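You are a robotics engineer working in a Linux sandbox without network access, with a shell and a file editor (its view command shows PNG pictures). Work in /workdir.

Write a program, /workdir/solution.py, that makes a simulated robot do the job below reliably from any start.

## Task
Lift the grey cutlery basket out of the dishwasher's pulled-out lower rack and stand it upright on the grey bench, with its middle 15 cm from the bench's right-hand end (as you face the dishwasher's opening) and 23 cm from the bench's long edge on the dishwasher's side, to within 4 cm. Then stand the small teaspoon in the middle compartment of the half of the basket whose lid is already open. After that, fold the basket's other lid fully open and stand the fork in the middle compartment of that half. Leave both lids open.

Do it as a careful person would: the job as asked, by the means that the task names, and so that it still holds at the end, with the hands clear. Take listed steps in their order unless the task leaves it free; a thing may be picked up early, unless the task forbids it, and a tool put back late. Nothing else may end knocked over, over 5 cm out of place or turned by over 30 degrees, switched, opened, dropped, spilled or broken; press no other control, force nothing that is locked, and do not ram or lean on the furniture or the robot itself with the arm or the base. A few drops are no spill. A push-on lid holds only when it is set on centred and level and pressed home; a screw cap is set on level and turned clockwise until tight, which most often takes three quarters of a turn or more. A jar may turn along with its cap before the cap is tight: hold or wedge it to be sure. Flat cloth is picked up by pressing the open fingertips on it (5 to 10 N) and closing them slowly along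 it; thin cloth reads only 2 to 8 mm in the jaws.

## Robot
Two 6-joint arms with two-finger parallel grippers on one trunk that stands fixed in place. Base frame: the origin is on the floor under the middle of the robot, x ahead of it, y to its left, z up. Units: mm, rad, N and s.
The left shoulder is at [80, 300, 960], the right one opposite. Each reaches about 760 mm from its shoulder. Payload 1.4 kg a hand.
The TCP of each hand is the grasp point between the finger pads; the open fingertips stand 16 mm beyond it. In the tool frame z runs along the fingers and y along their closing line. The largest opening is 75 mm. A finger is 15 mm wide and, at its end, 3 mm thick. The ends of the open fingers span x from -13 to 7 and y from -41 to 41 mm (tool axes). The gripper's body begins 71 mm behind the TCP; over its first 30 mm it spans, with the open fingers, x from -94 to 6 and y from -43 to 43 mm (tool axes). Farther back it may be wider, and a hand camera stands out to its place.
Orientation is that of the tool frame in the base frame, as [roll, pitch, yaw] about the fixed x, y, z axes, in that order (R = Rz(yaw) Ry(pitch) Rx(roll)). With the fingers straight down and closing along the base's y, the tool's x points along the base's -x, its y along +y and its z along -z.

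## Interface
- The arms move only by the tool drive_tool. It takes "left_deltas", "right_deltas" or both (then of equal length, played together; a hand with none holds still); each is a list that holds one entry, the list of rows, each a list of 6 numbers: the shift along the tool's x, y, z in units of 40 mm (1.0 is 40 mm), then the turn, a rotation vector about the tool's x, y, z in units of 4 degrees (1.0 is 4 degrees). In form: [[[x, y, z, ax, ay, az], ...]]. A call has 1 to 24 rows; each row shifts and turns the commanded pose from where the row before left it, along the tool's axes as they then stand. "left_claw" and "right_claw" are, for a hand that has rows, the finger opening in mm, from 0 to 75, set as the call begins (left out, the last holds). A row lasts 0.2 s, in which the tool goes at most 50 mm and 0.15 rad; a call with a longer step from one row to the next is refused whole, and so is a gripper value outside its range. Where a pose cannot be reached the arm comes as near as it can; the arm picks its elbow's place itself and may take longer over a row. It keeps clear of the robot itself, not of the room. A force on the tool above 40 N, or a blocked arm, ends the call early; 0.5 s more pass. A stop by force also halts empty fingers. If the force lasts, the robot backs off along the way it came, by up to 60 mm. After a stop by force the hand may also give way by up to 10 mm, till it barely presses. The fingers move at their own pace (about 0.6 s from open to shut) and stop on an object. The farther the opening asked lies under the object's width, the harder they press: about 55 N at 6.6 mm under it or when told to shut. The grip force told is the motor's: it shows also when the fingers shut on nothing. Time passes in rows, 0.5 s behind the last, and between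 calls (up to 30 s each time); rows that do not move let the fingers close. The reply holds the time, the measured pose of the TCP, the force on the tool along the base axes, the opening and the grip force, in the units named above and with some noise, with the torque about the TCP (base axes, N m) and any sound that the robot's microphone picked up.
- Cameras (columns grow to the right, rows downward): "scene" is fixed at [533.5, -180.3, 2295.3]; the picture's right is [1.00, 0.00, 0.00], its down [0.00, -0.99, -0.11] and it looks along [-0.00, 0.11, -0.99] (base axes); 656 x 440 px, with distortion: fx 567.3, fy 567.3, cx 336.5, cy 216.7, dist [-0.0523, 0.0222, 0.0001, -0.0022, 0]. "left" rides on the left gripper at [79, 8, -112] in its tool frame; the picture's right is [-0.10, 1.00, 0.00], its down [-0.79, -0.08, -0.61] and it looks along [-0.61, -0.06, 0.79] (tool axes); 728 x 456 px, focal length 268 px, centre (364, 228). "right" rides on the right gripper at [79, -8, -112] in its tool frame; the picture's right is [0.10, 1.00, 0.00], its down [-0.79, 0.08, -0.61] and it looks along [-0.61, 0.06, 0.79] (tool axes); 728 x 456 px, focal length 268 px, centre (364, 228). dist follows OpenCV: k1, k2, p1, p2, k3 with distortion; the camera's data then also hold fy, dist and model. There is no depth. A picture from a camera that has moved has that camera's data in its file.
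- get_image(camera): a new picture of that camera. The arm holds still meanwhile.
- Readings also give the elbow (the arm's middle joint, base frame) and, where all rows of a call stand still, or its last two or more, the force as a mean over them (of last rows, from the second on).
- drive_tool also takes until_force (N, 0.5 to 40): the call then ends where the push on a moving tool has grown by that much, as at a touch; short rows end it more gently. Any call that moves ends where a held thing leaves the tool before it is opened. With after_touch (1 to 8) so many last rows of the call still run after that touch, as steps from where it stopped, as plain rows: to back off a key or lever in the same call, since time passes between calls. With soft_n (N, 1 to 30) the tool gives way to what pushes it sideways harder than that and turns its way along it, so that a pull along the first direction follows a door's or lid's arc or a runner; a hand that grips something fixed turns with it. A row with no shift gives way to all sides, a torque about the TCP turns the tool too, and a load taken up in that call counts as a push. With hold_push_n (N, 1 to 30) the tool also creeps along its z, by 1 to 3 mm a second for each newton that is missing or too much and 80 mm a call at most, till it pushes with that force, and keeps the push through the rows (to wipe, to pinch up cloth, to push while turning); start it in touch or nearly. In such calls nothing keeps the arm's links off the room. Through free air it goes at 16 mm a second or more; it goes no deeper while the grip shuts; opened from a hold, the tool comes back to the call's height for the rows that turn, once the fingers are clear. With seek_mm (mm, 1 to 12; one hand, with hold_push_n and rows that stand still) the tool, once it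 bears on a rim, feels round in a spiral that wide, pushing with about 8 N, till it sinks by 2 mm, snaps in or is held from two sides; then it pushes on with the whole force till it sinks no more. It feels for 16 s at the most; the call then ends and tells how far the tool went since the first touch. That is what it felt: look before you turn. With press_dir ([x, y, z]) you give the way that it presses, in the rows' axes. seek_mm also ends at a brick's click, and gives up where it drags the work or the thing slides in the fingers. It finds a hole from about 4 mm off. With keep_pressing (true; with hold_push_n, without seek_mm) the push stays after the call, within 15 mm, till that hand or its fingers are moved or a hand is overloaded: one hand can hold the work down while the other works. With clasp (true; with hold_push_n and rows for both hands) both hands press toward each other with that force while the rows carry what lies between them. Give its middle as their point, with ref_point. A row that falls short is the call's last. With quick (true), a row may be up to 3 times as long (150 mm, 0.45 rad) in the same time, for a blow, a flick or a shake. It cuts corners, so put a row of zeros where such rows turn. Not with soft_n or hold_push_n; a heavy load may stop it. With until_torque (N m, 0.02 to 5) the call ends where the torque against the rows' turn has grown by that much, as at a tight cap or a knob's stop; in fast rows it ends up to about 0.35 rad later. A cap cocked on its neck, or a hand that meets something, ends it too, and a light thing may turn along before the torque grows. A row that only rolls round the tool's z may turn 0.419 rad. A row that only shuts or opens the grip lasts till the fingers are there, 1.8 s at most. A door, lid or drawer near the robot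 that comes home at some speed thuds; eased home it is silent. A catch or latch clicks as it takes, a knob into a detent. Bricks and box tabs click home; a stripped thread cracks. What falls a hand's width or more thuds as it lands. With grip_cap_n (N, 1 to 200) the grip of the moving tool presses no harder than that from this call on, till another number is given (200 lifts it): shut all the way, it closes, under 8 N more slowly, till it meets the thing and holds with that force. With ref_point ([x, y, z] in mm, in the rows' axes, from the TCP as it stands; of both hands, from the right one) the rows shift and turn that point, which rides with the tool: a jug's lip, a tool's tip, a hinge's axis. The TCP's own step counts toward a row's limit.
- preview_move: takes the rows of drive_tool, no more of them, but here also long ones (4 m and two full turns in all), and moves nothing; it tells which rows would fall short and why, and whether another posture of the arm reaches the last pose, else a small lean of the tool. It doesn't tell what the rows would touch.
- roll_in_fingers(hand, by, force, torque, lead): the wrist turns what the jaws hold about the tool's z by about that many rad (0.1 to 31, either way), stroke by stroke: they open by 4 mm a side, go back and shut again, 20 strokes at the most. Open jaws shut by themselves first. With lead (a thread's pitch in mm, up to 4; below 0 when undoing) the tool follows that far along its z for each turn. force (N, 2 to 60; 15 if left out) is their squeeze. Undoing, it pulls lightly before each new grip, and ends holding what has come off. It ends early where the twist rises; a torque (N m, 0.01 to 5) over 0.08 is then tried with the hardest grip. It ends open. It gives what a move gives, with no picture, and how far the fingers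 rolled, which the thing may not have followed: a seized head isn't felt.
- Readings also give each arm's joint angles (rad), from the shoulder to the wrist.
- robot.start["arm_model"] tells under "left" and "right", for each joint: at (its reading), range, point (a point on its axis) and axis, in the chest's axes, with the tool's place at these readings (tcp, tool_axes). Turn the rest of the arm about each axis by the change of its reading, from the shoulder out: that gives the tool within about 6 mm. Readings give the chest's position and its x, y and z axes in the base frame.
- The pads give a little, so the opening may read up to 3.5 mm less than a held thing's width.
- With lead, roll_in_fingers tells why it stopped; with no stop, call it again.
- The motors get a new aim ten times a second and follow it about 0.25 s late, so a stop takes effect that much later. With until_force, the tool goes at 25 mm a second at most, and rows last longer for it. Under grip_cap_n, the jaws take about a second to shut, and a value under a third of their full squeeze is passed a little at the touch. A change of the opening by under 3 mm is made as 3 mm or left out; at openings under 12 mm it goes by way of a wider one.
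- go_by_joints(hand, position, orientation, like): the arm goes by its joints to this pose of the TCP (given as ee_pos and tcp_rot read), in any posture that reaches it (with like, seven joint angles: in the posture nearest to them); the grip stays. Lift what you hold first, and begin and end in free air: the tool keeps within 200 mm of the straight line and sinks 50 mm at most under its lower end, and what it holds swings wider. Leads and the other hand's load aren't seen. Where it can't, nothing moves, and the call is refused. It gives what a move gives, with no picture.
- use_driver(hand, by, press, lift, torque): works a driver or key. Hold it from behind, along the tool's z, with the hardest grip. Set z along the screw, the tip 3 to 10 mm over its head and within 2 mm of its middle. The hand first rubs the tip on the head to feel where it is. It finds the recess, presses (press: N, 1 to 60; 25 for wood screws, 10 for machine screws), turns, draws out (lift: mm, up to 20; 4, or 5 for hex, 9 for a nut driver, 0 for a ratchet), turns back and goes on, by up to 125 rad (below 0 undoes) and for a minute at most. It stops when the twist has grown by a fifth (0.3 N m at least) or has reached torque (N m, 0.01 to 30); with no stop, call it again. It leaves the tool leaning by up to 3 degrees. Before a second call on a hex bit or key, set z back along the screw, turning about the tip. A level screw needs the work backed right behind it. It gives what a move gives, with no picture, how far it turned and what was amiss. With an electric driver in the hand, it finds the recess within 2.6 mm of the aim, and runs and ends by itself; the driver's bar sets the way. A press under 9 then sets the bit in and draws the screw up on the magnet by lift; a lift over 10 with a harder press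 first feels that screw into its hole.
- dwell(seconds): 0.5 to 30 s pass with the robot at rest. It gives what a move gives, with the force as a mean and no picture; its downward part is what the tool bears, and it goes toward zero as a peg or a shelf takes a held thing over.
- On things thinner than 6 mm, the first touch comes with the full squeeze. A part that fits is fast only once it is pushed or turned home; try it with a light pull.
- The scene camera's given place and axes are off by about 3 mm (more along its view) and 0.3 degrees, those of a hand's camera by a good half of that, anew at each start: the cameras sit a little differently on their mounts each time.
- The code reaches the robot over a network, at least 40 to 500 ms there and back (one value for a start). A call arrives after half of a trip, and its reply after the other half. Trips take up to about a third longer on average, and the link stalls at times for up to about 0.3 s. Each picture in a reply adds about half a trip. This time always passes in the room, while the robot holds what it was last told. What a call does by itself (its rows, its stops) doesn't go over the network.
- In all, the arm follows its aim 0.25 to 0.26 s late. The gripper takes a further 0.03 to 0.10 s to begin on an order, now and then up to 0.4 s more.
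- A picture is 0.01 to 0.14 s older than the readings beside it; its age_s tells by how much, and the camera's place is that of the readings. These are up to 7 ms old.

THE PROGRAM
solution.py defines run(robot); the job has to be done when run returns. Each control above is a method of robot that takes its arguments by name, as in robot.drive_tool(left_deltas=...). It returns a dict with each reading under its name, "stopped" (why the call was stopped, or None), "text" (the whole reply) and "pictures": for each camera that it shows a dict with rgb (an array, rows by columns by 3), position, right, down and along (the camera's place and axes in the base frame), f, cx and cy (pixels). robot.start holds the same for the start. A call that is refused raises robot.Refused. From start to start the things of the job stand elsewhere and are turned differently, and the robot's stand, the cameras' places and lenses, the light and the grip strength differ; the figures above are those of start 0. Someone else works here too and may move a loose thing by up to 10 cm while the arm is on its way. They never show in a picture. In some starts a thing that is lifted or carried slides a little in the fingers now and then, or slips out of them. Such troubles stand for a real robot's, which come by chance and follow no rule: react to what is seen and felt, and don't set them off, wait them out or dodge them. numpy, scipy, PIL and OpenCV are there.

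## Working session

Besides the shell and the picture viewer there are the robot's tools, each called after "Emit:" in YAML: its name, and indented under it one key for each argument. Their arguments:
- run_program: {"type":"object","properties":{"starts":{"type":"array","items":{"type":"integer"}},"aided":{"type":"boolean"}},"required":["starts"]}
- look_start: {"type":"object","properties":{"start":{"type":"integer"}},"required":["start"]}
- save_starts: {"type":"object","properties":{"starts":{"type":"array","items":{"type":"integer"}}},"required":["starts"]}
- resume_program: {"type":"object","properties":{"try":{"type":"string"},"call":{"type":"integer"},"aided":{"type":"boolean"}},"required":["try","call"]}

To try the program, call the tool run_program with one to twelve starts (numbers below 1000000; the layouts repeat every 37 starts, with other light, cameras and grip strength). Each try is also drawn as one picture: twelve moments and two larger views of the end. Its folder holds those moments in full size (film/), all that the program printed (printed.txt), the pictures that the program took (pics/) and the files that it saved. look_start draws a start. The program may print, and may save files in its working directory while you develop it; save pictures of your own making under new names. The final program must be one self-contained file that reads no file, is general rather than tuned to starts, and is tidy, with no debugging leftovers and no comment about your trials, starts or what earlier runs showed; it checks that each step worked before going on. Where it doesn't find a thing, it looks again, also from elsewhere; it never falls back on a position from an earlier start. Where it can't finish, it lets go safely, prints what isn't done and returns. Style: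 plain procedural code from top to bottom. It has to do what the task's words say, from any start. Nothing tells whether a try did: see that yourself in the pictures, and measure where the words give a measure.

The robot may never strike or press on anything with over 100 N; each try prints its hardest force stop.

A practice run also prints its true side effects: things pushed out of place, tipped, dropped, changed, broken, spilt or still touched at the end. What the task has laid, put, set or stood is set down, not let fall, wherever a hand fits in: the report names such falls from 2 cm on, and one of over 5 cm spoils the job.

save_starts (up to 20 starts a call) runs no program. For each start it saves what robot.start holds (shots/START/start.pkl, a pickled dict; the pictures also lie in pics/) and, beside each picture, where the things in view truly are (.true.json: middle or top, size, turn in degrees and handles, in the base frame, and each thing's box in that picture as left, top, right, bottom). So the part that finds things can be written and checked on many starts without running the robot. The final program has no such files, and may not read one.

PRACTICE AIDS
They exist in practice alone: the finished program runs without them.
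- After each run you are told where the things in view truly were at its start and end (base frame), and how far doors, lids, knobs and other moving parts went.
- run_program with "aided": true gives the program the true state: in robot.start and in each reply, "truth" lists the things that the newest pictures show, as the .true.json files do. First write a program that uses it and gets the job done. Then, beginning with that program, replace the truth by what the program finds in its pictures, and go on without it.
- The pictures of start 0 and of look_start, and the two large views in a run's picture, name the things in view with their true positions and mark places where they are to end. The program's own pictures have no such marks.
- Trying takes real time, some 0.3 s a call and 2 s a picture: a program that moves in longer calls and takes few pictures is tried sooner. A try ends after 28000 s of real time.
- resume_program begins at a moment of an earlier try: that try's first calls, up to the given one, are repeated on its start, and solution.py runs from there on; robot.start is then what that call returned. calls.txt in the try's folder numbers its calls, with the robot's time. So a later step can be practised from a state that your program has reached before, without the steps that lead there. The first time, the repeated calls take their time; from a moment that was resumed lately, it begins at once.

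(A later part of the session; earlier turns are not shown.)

```bash
cd /workdir; cat parts/30_planning* parts/40_motion* parts/45_looking*
```

```text
# ---------------------------------------------------------------- keeping clear of things

def box(pose, xs, ys, zs):
    spans = np.array([xs, ys, zs], float)
    return pose @ pose_of(spans.mean(1)), np.ptp(spans, axis=1) / 2


def obstacles(hand, skip=()):
    """Boxes round everything known that this hand's arm must not meet, but for the named things."""
    base = np.eye(4)
    things = {'robot': [box(base, (-65, 165), (-420, 420), (800, 893)), box(base, (-40, 40), (-40, 40), (893, 2000))]}
    for beside in set(SIDE) - {hand}:
        tool, shoulder, elbow, wrist = links(beside, read_joints(beside))[:4]
        things['arm', beside] = [box(tool, (-100, 100), (-62, 62), (-240, 16))]
        for a, b in ((shoulder, elbow), (elbow, wrist)):
            along = turn(2, heading(b - a)) @ turn(1, np.arccos(unit(b - a)[2]))
            things['arm', beside].append(box(pose_of(a, along), (-60, 60), (-45, 45), (-45, norm(b - a) + 45)))
    if 'bench' in WORLD:
        washer = WORLD['washer']
        things['bench'] = [box(WORLD['bench'], (0, 1700), (0, BENCH_WIDTH), (-100, 0))]
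        things['washer'] = [box(washer, (-300, 300), (-500, 138), (BENCH_TOP, 790)), box(washer, (-275, 275), (-500, 110), (790, 835)),
                            box(washer, (-305, 305), (-1100, -478), (0, 1650)), box(washer, (-95, 95), (-15, 12), (950, 1032))]
        things['rack'] = [box(washer, (-260, 260), (-500, 8), (835, 965))]
    if 'basket' in WORLD:
        basket = WORLD['basket']
        things['basket'] = [box(basket, (-3, 3), (-113, 113), (0, 120)), box(basket, (-13, 13), (-113, 113), (120, 131))]
        things['handle'] = [box(basket, (-10, 10), (-45, 45), (205, 219))]
        for half in (1, -1):
            things['basket'] += [box(basket, (half * 76, half * 81), (-113, 113), (0, 128)),
                                 box(basket, (-81, 81), (half * 28, half * 113), (0, 90)),
                                 box(basket, (-81, 81), (half * 108, half * 113), (90, 128)),
                                 box(basket, (-10, 10), (half * 100, half * 113), (128, 207))]
            things['handle'].append(box(basket, (-10, 10), (half * 45, half * 100), (196, 216)))
            lid = hinge(basket, half, WORLD['lids'][half])
            things['lid', half] = [box(lid, (0, LID_WIDTH), (-99, 99), (-3, 3)), box(lid, (LID_WIDTH, TAB_END), (-20, 20), (-3, 3))]
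    for name, pose in WORLD['lying'].items():
        things[name] = [box(pose, CUTLERY[name][[0, -1], 0], (-14, 14), (0, CUTLERY[name][:, 2].max()))]
    for name, half in WORLD['standing'].items():
        things[name] = [box(WORLD['basket'], (half * 10, half * 110), (-60, 60), (90, np.ptp(CUTLERY[name][:, 0])))]
    boxes = [one for name, group in things.items() if name not in skip for one in group]
    return inv(np.array([pose for pose, _ in boxes])), np.array([size for _, size in boxes])


def hand_balls(claw):
    """Balls (x, y, z, radius) in the tool frame that stand for the hand; those of the fingertips come first."""
    fin = [(5, 14), (-8, 14), (5, 5), (-15, 5), (5, -5), (-25, -5), (5, -15), (-35, -15), (5, -25), (-20, -25), (-46, -25),
           (5, -35), (-57, -35), (5, -45), (-30, -45), (-72, -45), (4, -55), (-20, -55), (-45, -55), (-70, -55), (-91, -55)]
    balls = [(x, side * (claw / 2 + 2 + face * 0.3 * (14 - z)), z, 2) for x, z in fin for side in (1, -1) for face in (0, 1)]
    balls += [(x, y, -73, 12) for x in (-6, -32, -58, -84) for y in (-34, -11, 11, 34)]
    balls += [(-44, 0, z, 31) for z in (-105, -135, -165)]
    return np.array(balls + [(x, 0, -112, 12) for x in (0, 20, 40, 60)] + [(87, 0, -114, 22)], float)


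def arm_balls(hand, q, claw, load):
    """Centres and radii of balls round the hand, its load and the arm, for joint angles of shape (n, 6)."""
    tool, shoulder, elbow, wrist, knuckle, motor = links(hand, q)
    local = np.vstack([hand_balls(claw), load])
    centres = local[:, :3] @ tool[:, :3, :3].transpose(0, 2, 1) + tool[:, None, :3, 3]
    limbs = [(knuckle + 70 * motor, 38), (wrist + 50 * motor, 35), (wrist, 42), (elbow, 55), ((shoulder + elbow) / 2, 40)]
    limbs += [(elbow + part * (wrist - elbow), 38) for part in (0.2, 0.4, 0.6, 0.8)]
    return np.concatenate([centres, np.stack([c for c, _ in limbs], 1)], 1), np.r_[local[:, 3], [r for _, r in limbs]]


def box_distance(boxes, points):
    """Signed distance from each point to the nearest box."""
    flat, nearest = points.reshape(-1, 3).T.astype(np.float32), np.inf
    for inverse, size in zip(*map(np.float32, boxes)):
        over = np.abs(inverse[:3, :3] @ flat + inverse[:3, 3:]) - size[:, None]
        nearest = np.minimum(nearest, np.sqrt(np.square(np.maximum(over, 0)).sum(0)) + np.minimum(over.max(0), 0))
    return nearest.reshape(points.shape[:-1])


def clearance(hand, q, boxes, claw, load=NO_LOAD, tips=True):
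    """The room that the arm has at each set of joint angles, toward the boxes and toward its own links."""
    centres, radii = arm_balls(hand, q, claw, load)
    gaps = (box_distance(boxes, centres) - radii)[:, 0 if tips else 16:].min(1)
    shoulder, elbow, wrist, knuckle = links(hand, q)[1:5]
    outlying = np.r_[0, len(hand_balls(claw)) - 1 + np.arange(len(load) + 1)]
    for a, b in ((shoulder - [0, 0, 60], elbow), (elbow, wrist)):
        offset, limb = centres[:, outlying] - a[:, None], (b - a)[:, None]
        part = np.clip((offset * limb).sum(2) / np.square(limb).sum(2), 0, 1)[..., None]
        gaps = np.minimum(gaps, (norm(offset - part * limb, axis=2) - radii[outlying] - 35).min(1))
    outward = np.sum((knuckle - shoulder) * turn(2, SIDE[hand] * q[:, 0])[:, :, 0], 1)
    return np.minimum(gaps, outward - 40)


def joint_room(q):
    """How far the nearest joint is from its limit, or the elbow from being straight."""
    return np.nan_to_num(np.minimum(np.minimum(q - JOINT_LOW, JOINT_HIGH - q).min(-1), q[..., 2] - 0.42), nan=-1)


def ease(hand, poses, boxes, claw, load=NO_LOAD, tips=True):
    """A mark in mm for each of n ways through k tool poses, shape (n, k, 4, 4); above zero it can be done."""
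    q = joints_to_reach(hand, poses)
    marks = 200 * (joint_room(q).min(1) - 1.5 * DEG)
    able = marks > 0
    if able.any():
        gaps = clearance(hand, q[able].reshape(-1, 6), boxes, claw, load, tips)
        marks[able] = np.minimum(marks[able], gaps.reshape(able.sum(), -1).min(1))
    return marks


def joint_way(start, end, step):
    """Joint angles from start to end, the end included, so close that the tool moves by about step between them."""
    count = int(np.abs(end - start) @ [400, 350, 300, 200, 150, 60] / step) + 1
    return np.linspace(start, end, count + 1)[1:]


def route(hand, start, goal):
    """Sets of joint angles that lead to the goal through free air, or None."""
    boxes, claw, load = obstacles(hand), ARM[hand]['claw'], ARM[hand]['load']
    ends = np.array([start, goal])
    end_gaps = clearance(hand, ends, boxes, claw, load)

    def free(a, b):
        q = joint_way(a, b, 25)
        needed = np.minimum(30, (end_gaps - 3 + 50 * norm(q[:, None] - ends, axis=2)).min(1))
        return all((clearance(hand, q[k::4], boxes, claw, load) > needed[k::4]).all() for k in range(min(4, len(q))))

    if free(start, goal):
        return [goal]
    random = np.random.default_rng(0)
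    vias = start + random.random((900, 1)) * (goal - start) + random.normal(size=(900, 6)) * random.uniform(0.1, 0.8, (900, 1))
    vias = vias[joint_room(vias) > 5 * DEG]
    vias = vias[clearance(hand, vias, boxes, claw, load) > 45]
    from_start, to_goal = [], []
    for via in sorted(vias, key=lambda via: norm(via - ends, axis=1).sum())[:120]:
        from_start += [via] * free(start, via)
        to_goal += [via] * free(via, goal)
        if from_start and to_goal and from_start[-1] is to_goal[-1]:
            return [via, goal]
    return next(([a, b, goal] for a in from_start[:15] for b in to_goal[:15] if free(a, b)), None)


# ---------------------------------------------------------------- moving

def read_pose(hand):
    return pose_of(NOW[hand + '_ee_pos'], Rotation.from_euler('xyz', NOW[hand + '_tcp_rot']).as_matrix())


def read_joints(hand):
    q = joints_for(hand, read_pose(hand))
    return q if np.isfinite(q).all() else np.delete(NOW[hand + '_joint angles'], 2)


def true_tool(hand, q):
    return tool_at(hand, q + ARM[hand]['offset'])


def joints_to_reach(hand, poses):
    return joints_for(hand, poses) - ARM[hand]['offset']


def tool_now(hand):
    return true_tool(hand, read_joints(hand))


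def tool_aimed(hand):
    return true_tool(hand, ARM[hand]['aim'])


def rest_where_it_is(hand):
    ARM[hand].update(sent=read_pose(hand), aim=read_joints(hand), bias=np.zeros(6), lean=np.zeros(6))


def drive(hand, way, claw=None, **options):
    """Plays sets of joint angles as rows, with allowances for sag and friction."""
    arm = ARM[hand]
    if claw is not None:
        arm['claw'], options[hand + '_claw'] = claw, float(claw)
    rows = []
    for q in way:
        arm['lean'] = np.where(np.abs(q - arm['aim']) > 0.001, np.sign(q - arm['aim']), arm['lean'])
        command = np.clip(q + arm['bias'] + FRICTION * arm['lean'], JOINT_LOW + 0.002, JOINT_HIGH - 0.002)
        for pose in between(arm['sent'], tool_at(hand, command), 45, 0.14):
            move = inv(arm['sent']) @ pose
            rows.append(np.r_[move[:3, 3] / 40, spin_vector(move[:3, :3]) / (4 * DEG)].tolist())
            arm['sent'] = pose
        arm['aim'] = q
    for first in range(0, len(rows), 24):
        NOW.update(WORLD['robot'].drive_tool(**{hand + '_deltas': [rows[first:first + 24]]}, **options))
        if NOW['stopped']:
            rest_where_it_is(hand)
            raise Setback('the %s arm was stopped: %s' % (hand, NOW['stopped']))


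def settle(hand, within):
    """Leads the soft arm on till its readings are at the aim."""
    arm = ARM[hand]
    for _ in range(4):
        miss = inv(tool_aimed(hand)) @ tool_now(hand)
        if max(norm(miss[:3, 3]), 100 * norm(spin_vector(miss[:3, :3]))) < within:
            return
        error = arm['aim'] - read_joints(hand)
        arm['lean'] = np.where(np.abs(error) > 0.0015, np.sign(error), arm['lean'])
        arm['bias'] = np.clip(arm['bias'] + 0.9 * error, -0.1, 0.1)
        drive(hand, [arm['aim']])


def glide(hand, poses, step=25.0, within=2.0, claw=None):
    """Moves the tool in straight lines through the poses."""
    stops = [tool_aimed(hand)] + list(np.reshape(poses, (-1, 4, 4)))
    way = joints_to_reach(hand, np.concatenate([between(a, b, step) for a, b in zip(stops, stops[1:])]))
    if not np.isfinite(way).all() or (way < JOINT_LOW - 0.03).any() or (way > JOINT_HIGH + 0.03).any():
        raise Setback('the %s arm cannot follow the line' % hand)
    drive(hand, way, claw)
    if within:
        settle(hand, within)


def travel(hand, goal, within=3.0, claw=None):
    """Goes through free air to a tool pose or to a set of joint angles."""
    goal = goal if np.ndim(goal) == 1 else joints_to_reach(hand, goal)
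    vias = route(hand, ARM[hand]['aim'], goal) if np.isfinite(goal).all() else None
    if vias is None:
        raise Setback('the %s arm finds no free way' % hand)
    stops = [ARM[hand]['aim']] + vias
    drive(hand, np.concatenate([joint_way(a, b, 55) for a, b in zip(stops, stops[1:])]), claw)
    if within:
        settle(hand, within)


def set_claw(hand, claw, **options):
    drive(hand, [ARM[hand]['aim']] * 3, claw, **options)
    return NOW[hand + '_opening']


def park(hand):
    if np.abs(ARM[hand]['aim'] - PARKED).max() > 0.02:
        travel(hand, PARKED, within=None)


def sink_to_touch(hand, most):
    """Lowers the hand till it no longer follows its aim."""
    for _ in range(int(most / 4)):
        glide(hand, shifted(tool_aimed(hand), [0, 0, -4]), within=None)
        if tool_now(hand)[2, 3] - tool_aimed(hand)[2, 3] > 4.5:
            return
    raise Setback('the %s hand meets nothing below it' % hand)


def check_grip(hand, least, most):
    if not least < NOW[hand + '_opening'] < most:
        raise Setback('the %s hand does not hold what it should: it is %.1f mm open' % (hand, NOW[hand + '_opening']))


def let_go(hand, claw):
    """Opens the hand where it is."""
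    rest_where_it_is(hand)
    ARM[hand].update(load=NO_LOAD, holds=None)
    set_claw(hand, claw)




def other(hand):
    return 'left' if hand == 'right' else 'right'
# ---------------------------------------------------------------- looking

def calibrate(hand):
    """Fits the offsets of the arm's joints to all that its camera has seen of the room's edges."""
    arm = ARM[hand]
    q, seen, weight = (np.array(column) for column in zip(*arm['sightings']))

    def misfit(offset):
        twist = spin_vector(seen @ tool_at(hand, q + offset)[:, :3, :3].transpose(0, 2, 1))
        stray = tool_at(hand, AT_WORK + offset)[:3, 3] - tool_at(hand, AT_WORK)[:3, 3]
        return np.r_[(weight @ twist[..., None]).ravel(), offset / OFFSET_SPREAD, stray / 6]
    arm['offset'] = least_squares(misfit, arm['offset'], loss='soft_l1', f_scale=1.5).x


def look(hand):
    """A picture from the hand's camera; it also improves the arm's calibration, unless the arm is loaded."""
    arm = ARM[hand]
    cam = camera_of(WORLD['robot'].get_image(camera=hand), hand)
    read = cam['pose'] @ inv(arm['mount'])
    q = joints_for(hand, read)
    hide_hand(cam, read, NOW[hand + '_opening'])
    cam['pose'] = true_tool(hand, q) @ arm['mount']
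    if not len(arm['load']):
        twist, doubt = camera_twist(cam, room_yaws())
        weight = inv(np.linalg.cholesky(doubt + np.eye(3) * (0.25 * DEG) ** 2))
        arm['sightings'].append((q, spin(twist) @ true_tool(hand, q)[:3, :3], weight))
        calibrate(hand)
    cam['pose'] = true_tool(hand, q) @ arm['mount']
    return cam


def room_yaws():
    return [heading(WORLD[name][:, 0]) for name in ('washer', 'bench')]


def look_from(hand, eye, points, near):
    """Takes a picture of the points from about the given place, in a posture not far from the near one."""
    mount, random, count = ARM[hand]['mount'], np.random.default_rng(len(ARM[hand]['sightings'])), 6000
    eyes = eye + random.normal(size=(count, 3)) * random.uniform(10, 90, (count, 1))
    way = unit(points.mean(0) - eyes)
    rot = pointing(heading(way.T), -np.arcsin(way[:, 2]), random.uniform(-np.pi, np.pi, count)) @ turn(1, random.uniform(0.1, 0.4, count))
    poses = pose_of(eyes - rot @ mount[:3, 3], rot)
    x, y, z = np.moveaxis((points - eyes[:, None]) @ rot @ mount[:3, :3], -1, 0)
    outside = np.maximum(np.maximum(np.abs(x / z) - 1.1, np.abs(y / z + 0.47) - 0.3), 0).max(1)
    q = joints_to_reach(hand, poses)
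    cost = norm(eyes - eye, axis=1) / 50 + norm(q - near, axis=1) + 20 * outside + 100 * (joint_room(q) < 4 * DEG)
    likely = np.argsort(cost)[:500]
    room = ease(hand, poses[likely, None], obstacles(hand), ARM[hand]['claw'], ARM[hand]['load'])
    if room.max() < 15:
        raise Setback('the %s arm finds no place to look from' % hand)
    travel(hand, poses[likely[np.argmin(cost[likely] + np.maximum(35 - room, 0) / 6 + 100 * (room < 15))]], within=None)
    return look(hand)


def look_from_above():
    """A picture from the scene camera, with both arms out of the way."""
    for hand in SIDE:
        park(hand)
    cam = camera_of(WORLD['robot'].get_image(camera='scene'), 'scene')
    cam['pose'] = WORLD.setdefault('scene camera', cam['pose'])
    return cam


def survey():
    """Finds the dishwasher, the bench and the basket, and squares the scene camera with them."""
    for _ in range(3):
        cam = look_from_above()
        for squared in (False, True):
            found = find_dishwasher(cam)
            bench = find_bench(cam, found[0]) if found else None
            if bench is None:
                break
            WORLD.update(washer=found[0], basket=found[1], bench=bench)
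            if squared:
                return
            cam['pose'][:3, :3] = spin(camera_twist(cam, room_yaws())[0]) @ cam['pose'][:3, :3]
    raise Setback('the dishwasher, the basket or the bench is not in sight')


def find_basket():
    """Finds the basket from above, in the rack or on the bench."""
    for _ in range(3):
        cam = look_from_above()
        bars = [(abs(length - 226), middle, yaw) for foot in (BENCH_TOP, RACK_FLOOR)
                for middle, yaw, length in teal_bars(cam, foot + BAR_MIDDLE)]
        for misfit, middle, yaw in sorted(bars, key=lambda bar: bar[0]):
            across = yaw + np.pi / 2 * np.sign(turn(2, yaw)[:, 1] @ WORLD['basket'][:3, 0])
            basket = fit_basket([cam], upright(middle - [0, 0, BAR_MIDDLE], across), [10, 10, 1, 0.01, 0.01, 0.1])
            if misfit < 25 and basket is not None:
                WORLD['basket'] = upright(basket[:3, 3], heading(basket[:, 0]))
                return
    raise Setback('the basket is not to be seen standing anywhere')


def note_basket(cam):
    """Takes the basket's pose and its lids' angles from a hand's picture; tells whether it showed them."""
    found = fit_basket([cam], WORLD['basket'], [14, 14, 10, 0.004, 0.004, 0.02])
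    if found is not None:
        WORLD['basket'] = found
        for half in (1, -1):
            angle, fit = lid_angle(cam, found, half)
            if fit > 0.33:
                WORLD['lids'][half] = angle
    return found is not None


def measure_basket(hand, half, near):
    """Measures the basket and its lids with the hand's camera, from the side of one half."""
    corners = [(x, y, z) for x, z in ((0, 215), (half * 75, 128)) for y in (-115, 115)]
    for eye in np.array([(200, 0, 300), (240, 50, 260), (180, -50, 370)]) * [half, 1, 1]:
        if note_basket(look_from(hand, apply(WORLD['basket'], eye), apply(WORLD['basket'], corners), near)):
            return
        find_basket()
    raise Setback('the %s hand does not see the basket' % hand)


def find_piece(name):
    """Finds the piece on the bench: first from above, then from nearby with a hand's camera."""
    WORLD['lying'].pop(name, None)
    finds = find_cutlery(look_from_above(), np.array([330, 0]), 520, 0.1)
    places = [pose[:3, 3] for merit, kind, pose in sorted(finds, key=lambda find: -find[0] - 0.2 * (find[1] == name)) if merit > 0.12]
    places = places[:3] + list(apply(WORLD['bench'], [(x, y, 0) for y in (450, 620, 80) for x in (130, 350)]))
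    for place in places:
        hand = 'left' if place[1] > -60 else 'right'
        park(other(hand))
        square = place + np.array([(-90, 0, 0), (90, 0, 0), (0, -90, 0), (0, 90, 0)])
        try:
            cam = look_from(hand, place + [0, 0, 300], square, AT_WORK)
        except Setback:
            continue
        seen = {kind: pose for merit, kind, pose in find_cutlery(cam, place, 200, 6)[::-1] if merit > 0.25}
        WORLD['lying'].update({kind: pose for kind, pose in seen.items() if kind not in WORLD['standing']})
        if name in seen:
            return
    raise Setback('the %s is not to be seen on the bench' % name)
```

```bash
cd /workdir; cat parts/50_basket* parts/55_lids* parts/60_cutlery* parts/90_run*
```

```text
# ---------------------------------------------------------------- the basket

def combinations(*values):
    return [grid.ravel() for grid in np.meshgrid(*values, indexing='ij')]


def backed(poses, distance):
    """Tool poses drawn back along the fingers."""
    return poses @ pose_of([0, 0, -distance])


def side_grip(half, skew, pitch, roll):
    """Tool poses in the basket's frame that pinch the bar from above and below, coming over the given half."""
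    return backed(pose_of([0, 0, BAR_MIDDLE], pointing(np.pi * (half > 0) + skew, pitch, roll)), 11)


def basket_balls():
    """Balls round the basket's foot and rim, in its frame."""
    ring = [(x, y) for x in (-76, 76) for y in (-108, -54, 0, 54, 108)] + [(x, y) for x in (-25, 25) for y in (-108, 108)]
    return np.array([(x, y, z, 5) for x, y in ring for z in (5, 70, 123)], float)


def carried(balls, grip):
    """Balls in a thing's frame, as seen from the tool that grips it so."""
    return np.c_[apply(inv(grip), balls[:, :3]), balls[:, 3]]


def basket_goal():
    return apply(WORLD['bench'], [150, 230, 0])


def around_basket(hand, *more):
    return obstacles(hand, skip=('basket', 'handle', ('lid', 1), ('lid', -1), *more))


def stands_near(place):
    """For each way the basket may face, its roomiest pose near the place, and that room."""
    yaws = heading(WORLD['washer'][:, 0]) + np.arange(0, 360, 10) * DEG
    yaw, dx, dy = combinations(yaws, np.arange(-30, 31, 5), np.arange(-30, 31, 5))
    stands, balls = upright(place + np.c_[dx, dy, 0 * dx], yaw), basket_balls()
    gaps = box_distance(around_basket(None, 'bench'), balls[:, :3] @ stands[:, :3, :3].transpose(0, 2, 1) + stands[:, None, :3, 3])
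    room = np.minimum(gaps.min(1) - 5, 1.2 * (40 - np.hypot(dx, dy))).reshape(len(yaws), -1)
    return stands.reshape(len(yaws), -1, 4, 4)[range(len(yaws)), room.argmax(1)], room.max(1)


def plan_basket_move(hand, half):
    """The tool's poses, in the basket's frame, at taking and at leaving it, and where the basket is to stand."""
    stands, room = stands_near(basket_goal())
    stand, skew, pitch, roll = combinations(range(len(stands)), np.arange(-20, 21, 5) * DEG, np.arange(0, 9, 2) * DEG, [np.pi / 2, -np.pi / 2])
    take, leave = side_grip(half, skew, 0, roll), side_grip(half, skew, pitch, roll)
    marks = np.minimum(room[stand], 30)
    for poses in (WORLD['basket'] @ take, stands[stand] @ leave):
        ways = np.stack([backed(poses, 45), poses, shifted(poses, [0, 0, 170])], 1)
        marks = np.minimum(marks, ease(hand, ways, around_basket(hand), 50))
    best = np.argmax(marks - 40 * pitch - 5 * np.abs(skew))
    if marks[best] < 3:
        raise Setback('the basket cannot be brought to its place')
    return take[best], leave[best], stands[stand[best]]


def level_way(hand, start, end, count=400):
    """Poses that carry a level load from start to end on the roomiest of many bows."""
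    random, straight = np.random.default_rng(0), between(start, end, 30, 0.1)
    swell = np.sin(np.linspace(0, np.pi, len(straight) + 1)[1:])[:, None]
    bows = random.normal(size=(count, 1, 4)) * [70, 70, 30, 0.4] * np.linspace(0, 1.5, count)[:, None, None] * swell
    ways = pose_of(straight[:, :3, 3] + bows[..., :3], turn(2, bows[..., 3]) @ straight[:, :3, :3])
    marks = ease(hand, ways[:, 1::2], around_basket(hand), ARM[hand]['claw'], ARM[hand]['load'])
    if marks.max() < 5:
        raise Setback('there is no room to carry the basket')
    return ways[np.argmax(np.minimum(marks, 35) - np.linspace(0, 8, count))]


def carry_basket(hand):
    """Takes the basket by its handle and stands it at its goal."""
    half = min(WORLD['lids'], key=WORLD['lids'].get)
    take, leave, stand = plan_basket_move(hand, half)
    measure_basket(hand, half, joints_to_reach(hand, WORLD['basket'] @ take))
    travel(hand, WORLD['basket'] @ take @ pose_of([55, 0, -80]), claw=75)
    if not note_basket(look(hand)):
        raise Setback('the basket is not where it was')
    glide(hand, backed(WORLD['basket'] @ take, 25), within=1.5, claw=45)
    glide(hand, WORLD['basket'] @ take, step=10, within=1.5)
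    set_claw(hand, 0)
    check_grip(hand, 8, 18)
    ARM[hand].update(load=carried(basket_balls(), take), holds='basket')
    glide(hand, shifted(tool_aimed(hand), [0, 0, RACK_FLOOR + 200 - WORLD['basket'][2, 3]]), step=12, within=None)
    show(hand, 'lifted')
    check_grip(hand, 8, 18)
    pose = stand @ leave
    glide(hand, level_way(hand, tool_aimed(hand), shifted(pose, [0, 0, 290])), step=20, within=None)
    glide(hand, shifted(pose, [0, 0, 210]), step=20, within=None)
    show(hand, 'over')
    check_grip(hand, 8, 18)
    cam = camera_of(WORLD['robot'].get_image(camera='scene'), 'scene')
    cam['pose'] = WORLD['scene camera']
    held = tool_now(hand) @ inv(take)
    seen = fit_basket([cam], held, [15, 15, 2, 0.01, 0.01, 0.1])
    if seen is not None:
        print('held miss', apply(seen, [0, 0, BAR_MIDDLE]) - apply(held, [0, 0, BAR_MIDDLE]))
        take = inv(shifted(held, (seen - held)[:3] @ [0, 0, BAR_MIDDLE, 1] * [1, 1, 0])) @ tool_now(hand)
    for drop in (0, 90, 80):
        miss = (stand - tool_now(hand) @ inv(take))[:2, 3]
        glide(hand, shifted(tool_aimed(hand), [*miss, -drop]), step=15, within=None)
        show(hand, 'foot miss %s' % miss)
    sink_to_touch(hand, 100)
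    show(hand, 'touch')
    let_go(hand, 45)
    show(hand, 'let go')
    WORLD['basket'] = stand
    glide(hand, backed(tool_aimed(hand), 45), step=12, within=None)


def move_basket():
    for _ in range(5):
        if WORLD['basket'][2, 3] < BENCH_TOP + 40 and norm((WORLD['basket'][:3, 3] - basket_goal())[:2]) < 34:
            return
        carry_basket('right')
        find_basket()
    raise Setback('the basket does not stand at its place')
# ---------------------------------------------------------------- the lids

def plan_lid(hand, half, count=3000):
    """The best way for the shut fingers to come under the lid's tab and sweep it open, and its mark."""
    random = np.random.default_rng(0)
    basket, start = WORLD['basket'], WORLD['lids'][half]
    skew, pitch, roll = random.uniform([-0.6, 0, -np.pi], [0.6, 0.6, np.pi], (count, 3)).T
    rot = basket[:3, :3] @ pointing(np.pi * (half > 0) + skew, pitch, roll)
    tips = [apply(hinge(basket, half, start), [[TAB_END + 22, 0, -26], [TAB_END - 5, 0, -24], [TAB_END - 5, 0, 8]])]
    tips += [apply(hinge(basket, half, angle), [[LID_WIDTH + 1, 0, 3]]) for angle in np.linspace(min(start + 0.3, LID_OPEN), LID_OPEN, 6)]
    tips += [apply(hinge(basket, half, LID_OPEN), [[TAB_END, 0, -45]])]
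    ways = pose_of(np.vstack(tips) - (rot @ FINGERTIP)[:, None], rot[:, None])
    marks = ease(hand, ways[:, [0, 1, 5, -2, -1]], obstacles(hand, skip=('basket', 'handle', ('lid', 1), ('lid', -1))), 0)
    choice = np.argmax(np.minimum(marks, 30) - 40 * pitch - 12 * np.maximum(np.cos(roll), 0) - 20 * np.abs(skew))
    return ways[choice], marks[choice]


def open_lid(half):
    """Sees to it that the lid of the half stands fully open."""
    hand = max(SIDE, key=lambda hand: plan_lid(hand, half)[1])
    park(other(hand))
    for attempt in range(5):
        measure_basket(hand, half, joints_to_reach(hand, plan_lid(hand, half)[0][-1]))
        if WORLD['lids'][half] > LID_OPEN - 7 * DEG:
            return
        way, mark = plan_lid(hand, half)
        if attempt == 4 or mark < 3:
            break
        set_claw(hand, 0)
        travel(hand, way[0], within=1.5)
        glide(hand, way[1], step=8, within=1.5)
        glide(hand, way[2:-1], step=6, within=None)
        WORLD['lids'][half] = LID_OPEN
        glide(hand, way[-1], step=12, within=None)
    raise Setback('the lid is not fully open')
# ---------------------------------------------------------------- the cutlery

def piece_balls(name):
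    points = outline_of(name)[0][::3]
    return np.c_[points, np.full(len(points), 1.5)]


def piece_grip(place, slope, roll=np.pi):
    """Tool poses in a lying piece's frame, with the fingertips on the bench at a place along it.

    The fingers point toward the head and down by the slope.
    """
    rot = pointing(0 * slope, slope, roll)
    return pose_of(np.stack([place + 0 * slope, 0 * slope, 7 * np.abs(np.cos(slope))], -1) - rot @ FINGERTIP, rot)


def raised(poses, heights):
    """Ways straight up from each of the poses."""
    return np.stack([shifted(poses, [0, 0, height]) for height in heights], -3)


def plan_standing(hand, name, grip, half, count=6000):
    """The best tool pose at which the piece, so gripped, stands head down in the half's middle compartment, and its mark."""
    random = np.random.default_rng(0)
    lean = random.normal(size=(count, 3)) * [0.15, 0.15, 0]
    rot = spin(lean) @ turn(2, random.uniform(-np.pi, np.pi, count)) @ turn(1, np.pi / 2)
    foot = np.c_[half * random.uniform(20, 60, count), random.uniform(-10, 10, count), random.uniform(7, 17, count)]
    poses = WORLD['basket'] @ pose_of(foot - rot @ (CUTLERY[name][-1] * [1, 0, 1]), rot) @ grip
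    boxes, load = obstacles(hand, skip=('bench',)), carried(piece_balls(name), grip)
    marks = ease(hand, poses[:, None], boxes, 20, load)
    best = np.argsort(-marks)[:150]
    marks = np.minimum(marks[best], ease(hand, raised(poses[best], range(25, 176, 25)), boxes, 10, load))
    choice = np.argmax(marks - 0.2 * foot[best, 2])
    return poses[best[choice]], marks[choice]


def pick_marks(hand, name, places, grips):
    """Marks for taking or laying the piece at each place with each grip."""
    poses = (places[:, None] @ grips).reshape(-1, 4, 4)
    return ease(hand, raised(poses, (0, 45, 90)), obstacles(hand, skip=('bench', name)), 50).reshape(len(places), -1)


def end_grips(name):
    """Grips near the handle's end, from which the piece can be lowered into the basket."""
    return piece_grip(CUTLERY[name][0, 0] + END_GRIP[name], np.array([58, 62, 66]) * DEG)


def middle_grips():
    slope, roll = combinations(np.arange(60, 121, 10) * DEG, [0, np.pi])
    return piece_grip(-28, slope, roll)


def pick_up(hand, name, grip):
    """Takes the piece from the bench, and tells how it sits in the hand: the tool's pose in the piece's frame."""
    park(other(hand))
    for _ in range(4):
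        lying = WORLD['lying'][name]
        travel(hand, shifted(lying @ grip, [0, 0, 70]), claw=75)
        finds = [pose for merit, kind, pose in find_cutlery(look(hand), lying[:3, 3], 130, 6) if kind == name and merit > 0.2]
        if not finds:
            raise Setback('the %s is not where it was' % name)
        WORLD['lying'][name] = finds[0]
        print(name, 'seen', finds[0][:3, 3], heading(finds[0][:, 0]) / DEG)
        if norm(finds[0][:2] - lying[:2]) < 25 and finds[0][:3, 0] @ lying[:3, 0] > 0.97:
            break
    lying = WORLD['lying'][name]
    glide(hand, shifted(lying @ grip, [0, 0, 45]), within=None, claw=45)
    glide(hand, shifted(lying @ grip, [0, 0, 12]), step=12, within=1.5)
    look(hand)
    sink_to_touch(hand, 40)
    show(hand, 'touch')
    set_claw(hand, 0)
    show(hand, 'shut')
    check_grip(hand, 3, 16)
    print('sits', (inv(lying) @ tool_now(hand))[:3, 3], grip[:3, 3])
    del WORLD['lying'][name]
    ARM[hand].update(load=carried(piece_balls(name), grip), holds=name)
    glide(hand, shifted(tool_aimed(hand), [0, 0, 80]), step=12)
    look(hand)
    check_grip(hand, 3, 16)
    return grip


def lay_down(hand, name, grip, place):
    travel(hand, shifted(place @ grip, [0, 0, 60]))
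    glide(hand, shifted(place @ grip, [0, 0, 15]), step=12)
    check_grip(hand, 3, 16)
    sink_to_touch(hand, 48)
    let_go(hand, 40)
    WORLD['lying'][name] = place
    glide(hand, shifted(tool_aimed(hand), [0, 0, 70]), step=15, within=None)


def free_places(name):
    """Poses in which the piece may lie on the bench with room all round it."""
    x, y, yaw = combinations(np.arange(60, 520, 40), np.arange(60, 700, 40), np.arange(0, 360, 20) * DEG)
    places = WORLD['bench'] @ upright(np.c_[x, y, 0 * x], yaw)
    points = piece_balls(name)[::6, :3] @ places[:, :3, :3].transpose(0, 2, 1) + places[:, None, :3, 3]
    local = apply(inv(WORLD['bench']), points)
    on_top = (local[..., 0].min(1) > 40) & (np.abs(local[..., 1] - BENCH_WIDTH / 2).max(1) < BENCH_WIDTH / 2 - 45)
    return places[on_top & (box_distance(obstacles(None, skip=('bench', name)), points).min(1) > 45)]


def lay_ready(name, taker):
    """Lays the piece anew, at a place and heading from which the taker can get it by its handle's end."""
    lying, places, grips = WORLD['lying'][name], free_places(name), middle_grips()
    for hand in SIDE:
        park(hand)
    ready = pick_marks(taker, name, places, end_grips(name)[1:2])[:, 0]
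    places, ready = places[ready > 10], ready[ready > 10]
    options = []
    for hand in SIDE:
        marks = np.minimum(np.minimum(pick_marks(hand, name, places, grips), pick_marks(hand, name, lying[None], grips)), ready[:, None])
        worth = np.minimum(marks, 45) - 0.02 * norm(places[:, None, :3, 3] - lying[:3, 3], axis=2) - 10 * np.abs(grips[:, 0, 2])
        place, grip = np.unravel_index(worth.argmax(), worth.shape)
        options.append((marks[place, grip], hand, places[place], grips[grip]))
    mark, hand, place, grip = max(options, key=lambda option: option[0])
    print('lay ready', name, mark, hand, place[:3, 3], heading(place[:, 0]) / DEG, grip[:3, 2])
    if mark < 3:
        raise Setback('the %s is out of reach' % name)
    lay_down(hand, name, pick_up(hand, name, grip), place)


def put_in_basket(hand, name, grip, half):
    """Lowers the held piece into the middle compartment of the half and leaves it there."""
    within_basket = inv(WORLD['basket']) @ plan_standing(hand, name, grip, half)[0]
    travel(hand, shifted(WORLD['basket'] @ within_basket, [0, 0, 175]))
    if not note_basket(look(hand)):
        raise Setback('the basket is not where it was')
    pose = WORLD['basket'] @ within_basket
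    glide(hand, shifted(pose, [0, 0, 140]), step=12, within=1.2)
    glide(hand, shifted(pose, [0, 0, 70]), step=10, within=1.5)
    look(hand); show(hand, 'half way')
    glide(hand, pose, step=8, within=None)
    look(hand); show(hand, 'in')
    check_grip(hand, 3, 16)
    let_go(hand, 32)
    WORLD['standing'][name] = half
    look(hand)
    glide(hand, backed(tool_aimed(hand), 70), step=10, within=None)
    look(hand)


def stand_piece(name, half):
    grips = end_grips(name)
    hand = max(SIDE, key=lambda hand: plan_standing(hand, name, grips[1], half)[1])
    find_piece(name)
    for _ in range(3):
        park(other(hand))
        marks = pick_marks(hand, name, WORLD['lying'][name][None], grips)[0]
        print(name, hand, 'marks', marks)
        if marks.max() > 15:
            grip = pick_up(hand, name, grips[np.argmax(np.minimum(marks, 30) + [0, 3, 0])])
            put_in_basket(hand, name, grip, half)
            return
        lay_ready(name, hand)
# ---------------------------------------------------------------- the job

def run(robot):
    NOW.update(robot.start)
    WORLD.update(robot=robot, lying={}, standing={}, lids={1: 0, -1: LID_OPEN})
    for hand in SIDE:
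        mount = inv(read_pose(hand)) @ camera_of(robot.start, hand)['pose']
        ARM[hand] = {'offset': np.zeros(6), 'sightings': [], 'mount': mount, 'claw': 75, 'load': NO_LOAD, 'holds': None}
        rest_where_it_is(hand)
    survey()
    for hand in SIDE:
        look(hand)
    move_basket()
    open_lid(-1)
    stand_piece('teaspoon', -1)
    open_lid(1)
    stand_piece('fork', 1)
    look_from_above()
```

```bash
cd /workdir; cat dev/load.py dev/log_tail.py dev/mk.sh dev/v1.py dev/v2.py dev/t16.py dev/fake.py; ls; ls dev tries 2>/dev/null
```

```text
"""Loads the parts into one namespace, for offline tests."""
import glob,pickle,json,sys,time
for f in sorted(glob.glob('/workdir/parts/[0-9]*.py')): exec(compile(open(f).read(),f,'exec'))
np.set_printoptions(precision=1,suppress=True,linewidth=170)
def shot(s):
    st=pickle.load(open(f'/workdir/shots/{s}/start.pkl','rb'));t={}
    for c in ('left','right','scene'): t.update({x['name']:x for x in json.load(open(f'/workdir/shots/{s}/pics/000_{c}.true.json'))['things']})
    return st,t
def grid(ims,cols):
    H=max(i.shape[0] for i in ims);W=max(i.shape[1] for i in ims)
    M=np.zeros((H*((len(ims)+cols-1)//cols),W*cols,3),np.uint8)
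    for k,i in enumerate(ims): M[k//cols*H:k//cols*H+i.shape[0],k%cols*W:k%cols*W+i.shape[1]]=i
    return M
def bgr(rgb,sc=1,gamma=1):
    im=np.uint8(255*(np.clip(np.nan_to_num(rgb),0,255)/255)**gamma)[:,:,::-1]
    return np.ascontiguousarray(cv2.resize(im,None,fx=sc,fy=sc,interpolation=cv2.INTER_CUBIC if sc>1 else cv2.INTER_AREA))
def draw(img,c,P,col=(0,0,255),sc=1):
    P=np.asarray(P,float);Q=np.concatenate([np.linspace(a,b,12) for a,b in zip(P,P[1:])]) if len(P)>1 else P
    ok=apply(inv(c['pose']),Q)[:,2]>5
    uv=(project(c,Q[ok])+.5)*sc-.5
    if len(uv)>1: cv2.polylines(img,[np.int32(np.clip(uv,-1e4,1e4)*16)],False,col,1,cv2.LINE_AA,4)
    elif len(uv): cv2.circle(img,tuple(np.int32(uv[0]*16).tolist()),32,col,-1,cv2.LINE_AA,4)
def ticks(im,x0,y0,res,step=20):
    im=np.ascontiguousarray(im)
    for x in range(int(np.ceil(x0/step)*step),int(x0+im.shape[1]*res),step):
        cv2.putText(im,str(x),(int((x-x0)/res),10),0,.35,(0,255,255))
        for y in range(int(np.ceil(y0/step)*step),int(y0+im.shape[0]*res),step):
            cv2.drawMarker(im,(int((x-x0)/res),int((y-y0)/res)),(0,0,255),cv2.MARKER_CROSS,5);cv2.putText(im,str(y),(0,int((y-y0)/res)),0,.35,(0,255,255))
    return im
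def wrapd(a): return (a+180)%360-180
def log(run):
    return pickle.load(open(glob.glob(f'/workdir/runs/{int(run):03d}_*/log.pkl')[0],'rb'))
def shots_of(run):
    st,L=log(run);out=[]
    for e in L:
        if e['call']=='get_image':
            n=e['args']['camera'];c=camera_of(e['reply'],n);c.update(name=n,e=e)
            if n!='scene': NOW.update(e['now']);c['q']=read_joints(n);c['read']=read_pose(n)
            out.append(c)
    return out
def truth(r): return {t['name']:t for t in r.get('truth',[])}
def dots(im,c,P,col=(0,0,255),sc=1):
    for uv in project(c,P): cv2.circle(im,tuple(np.int32(np.clip(((uv+.5)*sc-.5)*16,-3e4,3e4)).tolist()),12,col,-1,cv2.LINE_AA,4)
def draw_basket(im,c,B,sc=1,col=(0,0,255)):
    y=np.linspace(-112.2,112.2,15);z=BAR_MIDDLE+5.7-BAR_BOW*(y/POST)**2
    for x in(-10.2,10.2): draw(im,c,apply(B,np.vstack([[x,-112.2,131],np.c_[0*y+x,y,z],[x,112.2,131]])),col,sc)
    draw(im,c,apply(B,[[81,-112,127],[81,112,127],[-81,112,127],[-81,-112,127],[81,-112,127]]),(0,255,0),sc)
class Replay:
    """Feeds logged pictures to look()."""
    def __init__(s): s.e=None
    def get_image(s,camera): return s.e['reply']
def replay_looks(run):
    st,L=log(run);R=Replay();NOW.update(st);WORLD.update(robot=R,lying={},standing={})
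    c=camera_of(st,'scene');WORLD['washer'],WORLD['basket']=find_dishwasher(c);WORLD['bench']=find_bench(c,WORLD['washer']);WORLD['lids']={1:0,-1:LID_OPEN}
    for h in SIDE: ARM[h]=dict(offset=np.zeros(6),claw=75,load=NO_LOAD,sightings=[],mount=inv(read_pose(h))@camera_of(st,h)['pose'])
    for e in L:
        if e['call']=='get_image' and e['args']['camera']!='scene':
            R.e=e;NOW.update(e['now']);h=e['args']['camera'];c=look(h);c.update(name=h,e=e);yield c
def logged_cam(L,k):
    """The picture of call k as look() gave it (pose with the offsets of the following call)."""
    e=L[k];h=e['args']['camera'];c=camera_of(e['reply'],h);nx=L[min(k+1,len(L)-1)];c.update(e=e,world=nx['world'],arm=nx['arm'])
    if h=='scene': c['pose']=nx['world'].get('scene camera',c['pose']);return c
    m=nx['arm'][h]['mount'];read=c['pose']@inv(m);hide_hand(c,read,e['now'][h+'_opening']);c['q']=joints_for(h,read)
    c['tool']=tool_at(h,c['q']+nx['arm'][h]['offset']);c['pose']=c['tool']@m;return c
def all_cams(run):
    st,L=log(run);return [logged_cam(L,k) for k,e in enumerate(L) if e['call']=='get_image']


# ---- development only
import pickle as _pickle, traceback as _tb
np.set_printoptions(precision=1, suppress=True, linewidth=170)
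_LOG = []
class _Spy:
    def __init__(s, robot): s.r = robot; s.start = robot.start; s.Refused = robot.Refused; s.n = 0
    def __getattr__(s, name):
        def call(**k):
            r = getattr(s.r, name)(**k); s.n += 1
            import copy, sys
            f = sys._getframe(1); where = []
            while f and f.f_code.co_name != 'run': where.append(f.f_code.co_name); f = f.f_back
            _LOG.append(dict(n=s.n, call=name, args=k, reply=r, now={a: b for a, b in NOW.items() if a not in ('pictures', 'truth')}, arm=copy.deepcopy(ARM), world=copy.deepcopy({a: b for a, b in WORLD.items() if a != 'robot'}), where=where[::-1]))
            return r
        return call
def show(hand, tag=''):
    T, A = tool_now(hand), tool_aimed(hand)
    print(len(_LOG), tag, hand[0], 't', NOW['t'], 'p', T[:3, 3], 'err', T[:3, 3] - A[:3, 3], spin_vector(T[:3, :3] @ A[:3, :3].T) / DEG, 'F', NOW[hand + '_force'], 'open', NOW[hand + '_opening'])
_run = run
def run(robot):
    try: _run(_Spy(robot))
    except Exception: print(_tb.format_exc())
    finally: _pickle.dump((robot.start, _LOG), open('log.pkl', 'wb'))
#!/bin/bash
# mk.sh [extra files]: development build
cd /workdir; python3 - "$@" <<'P'
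import glob,sys
open('solution.py','w').write('\n\n\n'.join(open(f).read().strip('\n') for f in sorted(glob.glob('parts/[0-9]*.py'))+sys.argv[1:]+['dev/log_tail.py'])+'\n')
P
python3 -m py_compile solution.py
from load import *
run=sys.argv[1];sel=eval('np.s_['+(sys.argv[2] if len(sys.argv)>2 else ':')+']');sc=float(sys.argv[3]) if len(sys.argv)>3 else 1
C=all_cams(run);ims=[]
for k in np.atleast_1d(np.arange(len(C))[list(sel) if isinstance(sel,tuple) else sel]):
    c=C[k];W=c['world'];im=bgr(c['rgb'],sc,.7)
    if 'basket' in W:
        draw_basket(im,c,W['basket'],sc)
        for h in (1,-1): draw(im,c,apply(hinge(W['basket'],h,W['lids'][h]),[[0,-99,0],[70,-99,0],[70,-20,0],[79,-20,0],[79,20,0],[70,20,0],[70,99,0],[0,99,0]]),(255,128,0),sc)
    for n,P in W['lying'].items(): dots(im,c,apply(P,outline_of(n)[0][::2]),(0,255,255),sc)
    if c['name']!='scene' and c['arm'][c['name']]['holds'] in CUTLERY: dots(im,c,apply(c['tool'],c['arm'][c['name']]['load'][:,:3]),(255,0,255),sc)
    cv2.putText(im,f"{k} #{c['e']['n']} {c['name']} {'/'.join(c['e']['where'][-3:-2])}",(4,14),0,.5,(0,0,255),1);ims.append(im)
    print(k,c['e']['n'],c['name'],c['e']['where'][2:],'B',W['basket'][:3,3] if 'basket' in W else '',round(heading(W['basket'][:,0])/DEG,1) if 'basket' in W else '',np.array(list(W['lids'].values()))/DEG,c['arm'][c['name']]['offset']/DEG if c['name']!='scene' else '')
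cv2.imwrite('view/a.png',grid(ims,max(2,int(1800/ims[0].shape[1]))))
from load import *
st,L=log(sys.argv[1]);a=int(sys.argv[2]);b=int(sys.argv[3]) if len(sys.argv)>3 else None
for e in L[a:b]:
    r=e['reply']
    if e['call']=='drive_tool':
        h='left' if 'left_deltas' in e['args'] else 'right'
        NOW.update(r);ARM.update(e['arm']);T,A=tool_now(h),tool_aimed(h)
        print(e['n'],h[0],'/'.join(e['where'][-4:-1]),len(e['args'][h+'_deltas'][0]),'t',r['t'],T[:3,3],'err',T[:3,3]-A[:3,3],spin_vector(T[:3,:3]@A[:3,:3].T)/DEG,'bias',ARM[h]['bias']/DEG,r[h+'_opening'],r[h+'_force'],r['stopped'] or '',r.get('sound',''))
    else: print(e['n'],e['call'],e['args'])
from load import *
def setup(s):
    st,t=shot(s);NOW.update(st);WORLD.clear();WORLD.update(lying={},standing={},lids={1:0,-1:LID_OPEN})
    for h in SIDE:
        ARM[h]=dict(offset=np.zeros(6),claw=75,load=NO_LOAD,sightings=[],mount=inv(read_pose(h))@camera_of(st,h)['pose'])
        T=tool_at(h,PARKED);NOW[h+'_ee_pos']=T[:3,3];NOW[h+'_tcp_rot']=Rotation.from_matrix(T[:3,:3]).as_euler('xyz');rest_where_it_is(h)
    c=camera_of(st,'scene');WORLD['washer'],WORLD['basket']=find_dishwasher(c);WORLD['bench']=find_bench(c,WORLD['washer'])
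    return t
if __name__=='__main__':
  for s in (0,5,12,27):
    setup(s);B=WORLD['basket'];goal=apply(WORLD['bench'],[150,230,0]);print(s,goal)
    skew,roll=combinations(np.arange(-30,31,10)*DEG,[np.pi/2,-np.pi/2])
    G=side_grip(1,skew,0,roll)
    P=B@G;m=ease('right',np.stack([backed(P,60),P,shifted(P,[0,0,170])],1),obstacles('right',('handle',('lid',-1))),50);print('pick',m.reshape(-1,2).T)
    boxes=obstacles('right',('basket','handle',('lid',1),('lid',-1)))
    for psi in (55,65,75,85,95):
        dx,dy=combinations(np.arange(-24,25,6),np.arange(-24,25,6));S=upright(goal+np.c_[dx,dy,0*dx],(psi+180)*DEG)
        bb=basket_balls();gap=(box_distance(obstacles('right',('basket','handle','bench',('lid',1),('lid',-1))),bb[:,:3]@S[0,:3,:3].T+S[:,None,:3,3])-5).min(1)
        mk=np.minimum(gap,40-np.hypot(dx,dy));k=mk.argmax();print(' psi',psi,dx[k],dy[k],mk[k].round())
        for pitch in (0,3,6):
            P=S[k]@side_grip(1,skew,pitch*DEG,roll);m=ease('right',np.stack([backed(P,50),P,shifted(P,[0,0,170])],1),boxes,50);print('   ',pitch,m.reshape(-1,2).T[0].round(),m.reshape(-1,2).T[1].round())
"""Dry run: kinematic stand-in for the robot."""
import sys,pickle,runpy,json,numpy as np
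from scipy.spatial.transform import Rotation as Rot
s=sys.argv[1] if len(sys.argv)>1 else 0
st=pickle.load(open(f'/workdir/shots/{s}/start.pkl','rb'));st['truth']=json.load(open(f'/workdir/shots/{s}/pics/000_scene.true.json'))['things']
g=runpy.run_path('/workdir/solution.py')
class Robot:
    start=st; Refused=KeyboardInterrupt
    def __init__(s): s.r=dict(st)
    def drive_tool(s,**k):
        r=dict(s.r)
        for h in ('left','right'):
            if h+'_deltas' not in k: continue
            p=np.array(r[h+'_ee_pos']);R=Rot.from_euler('xyz',r[h+'_tcp_rot']).as_matrix()
            for row in k[h+'_deltas'][0]:
                p=p+R@np.array(row[:3])*40;R=R@Rot.from_rotvec(np.radians(row[3:])*4).as_matrix();r['t']=round(r['t']+.2,1)
            r[h+'_ee_pos']=list(p);r[h+'_tcp_rot']=list(Rot.from_matrix(R).as_euler('xyz'))
        s.r=r;return r
    def get_image(s,camera): return s.r
    def dwell(s,**k): return s.r
import os;os.chdir('/tmp');g['run'](Robot())
__pycache__
dev
parts
pics
runs
shots
solution.py
start0
view
dev:
a1.py
a2.py
a3.py
a4.py
base.py
c008.pkl
cams007.pkl
e1.py
e2.py
e3.py
e4.py
fake.py
fit007.pkl
hfit.py
kin0.py
load.py
log_tail.py
mk.sh
mont.py
r008.pkl
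t1.py
t10.py
t11.py
t12.py
t13.py
t14.py
t15.py
t16.py
t17.py
t18.py
t19.py
t2.py
t3.py
t4.py
t5.py
t6.py
t7.py
t8.py
t9.py
tab.py
v1.py
v2.py
viz.py
vp.py
```

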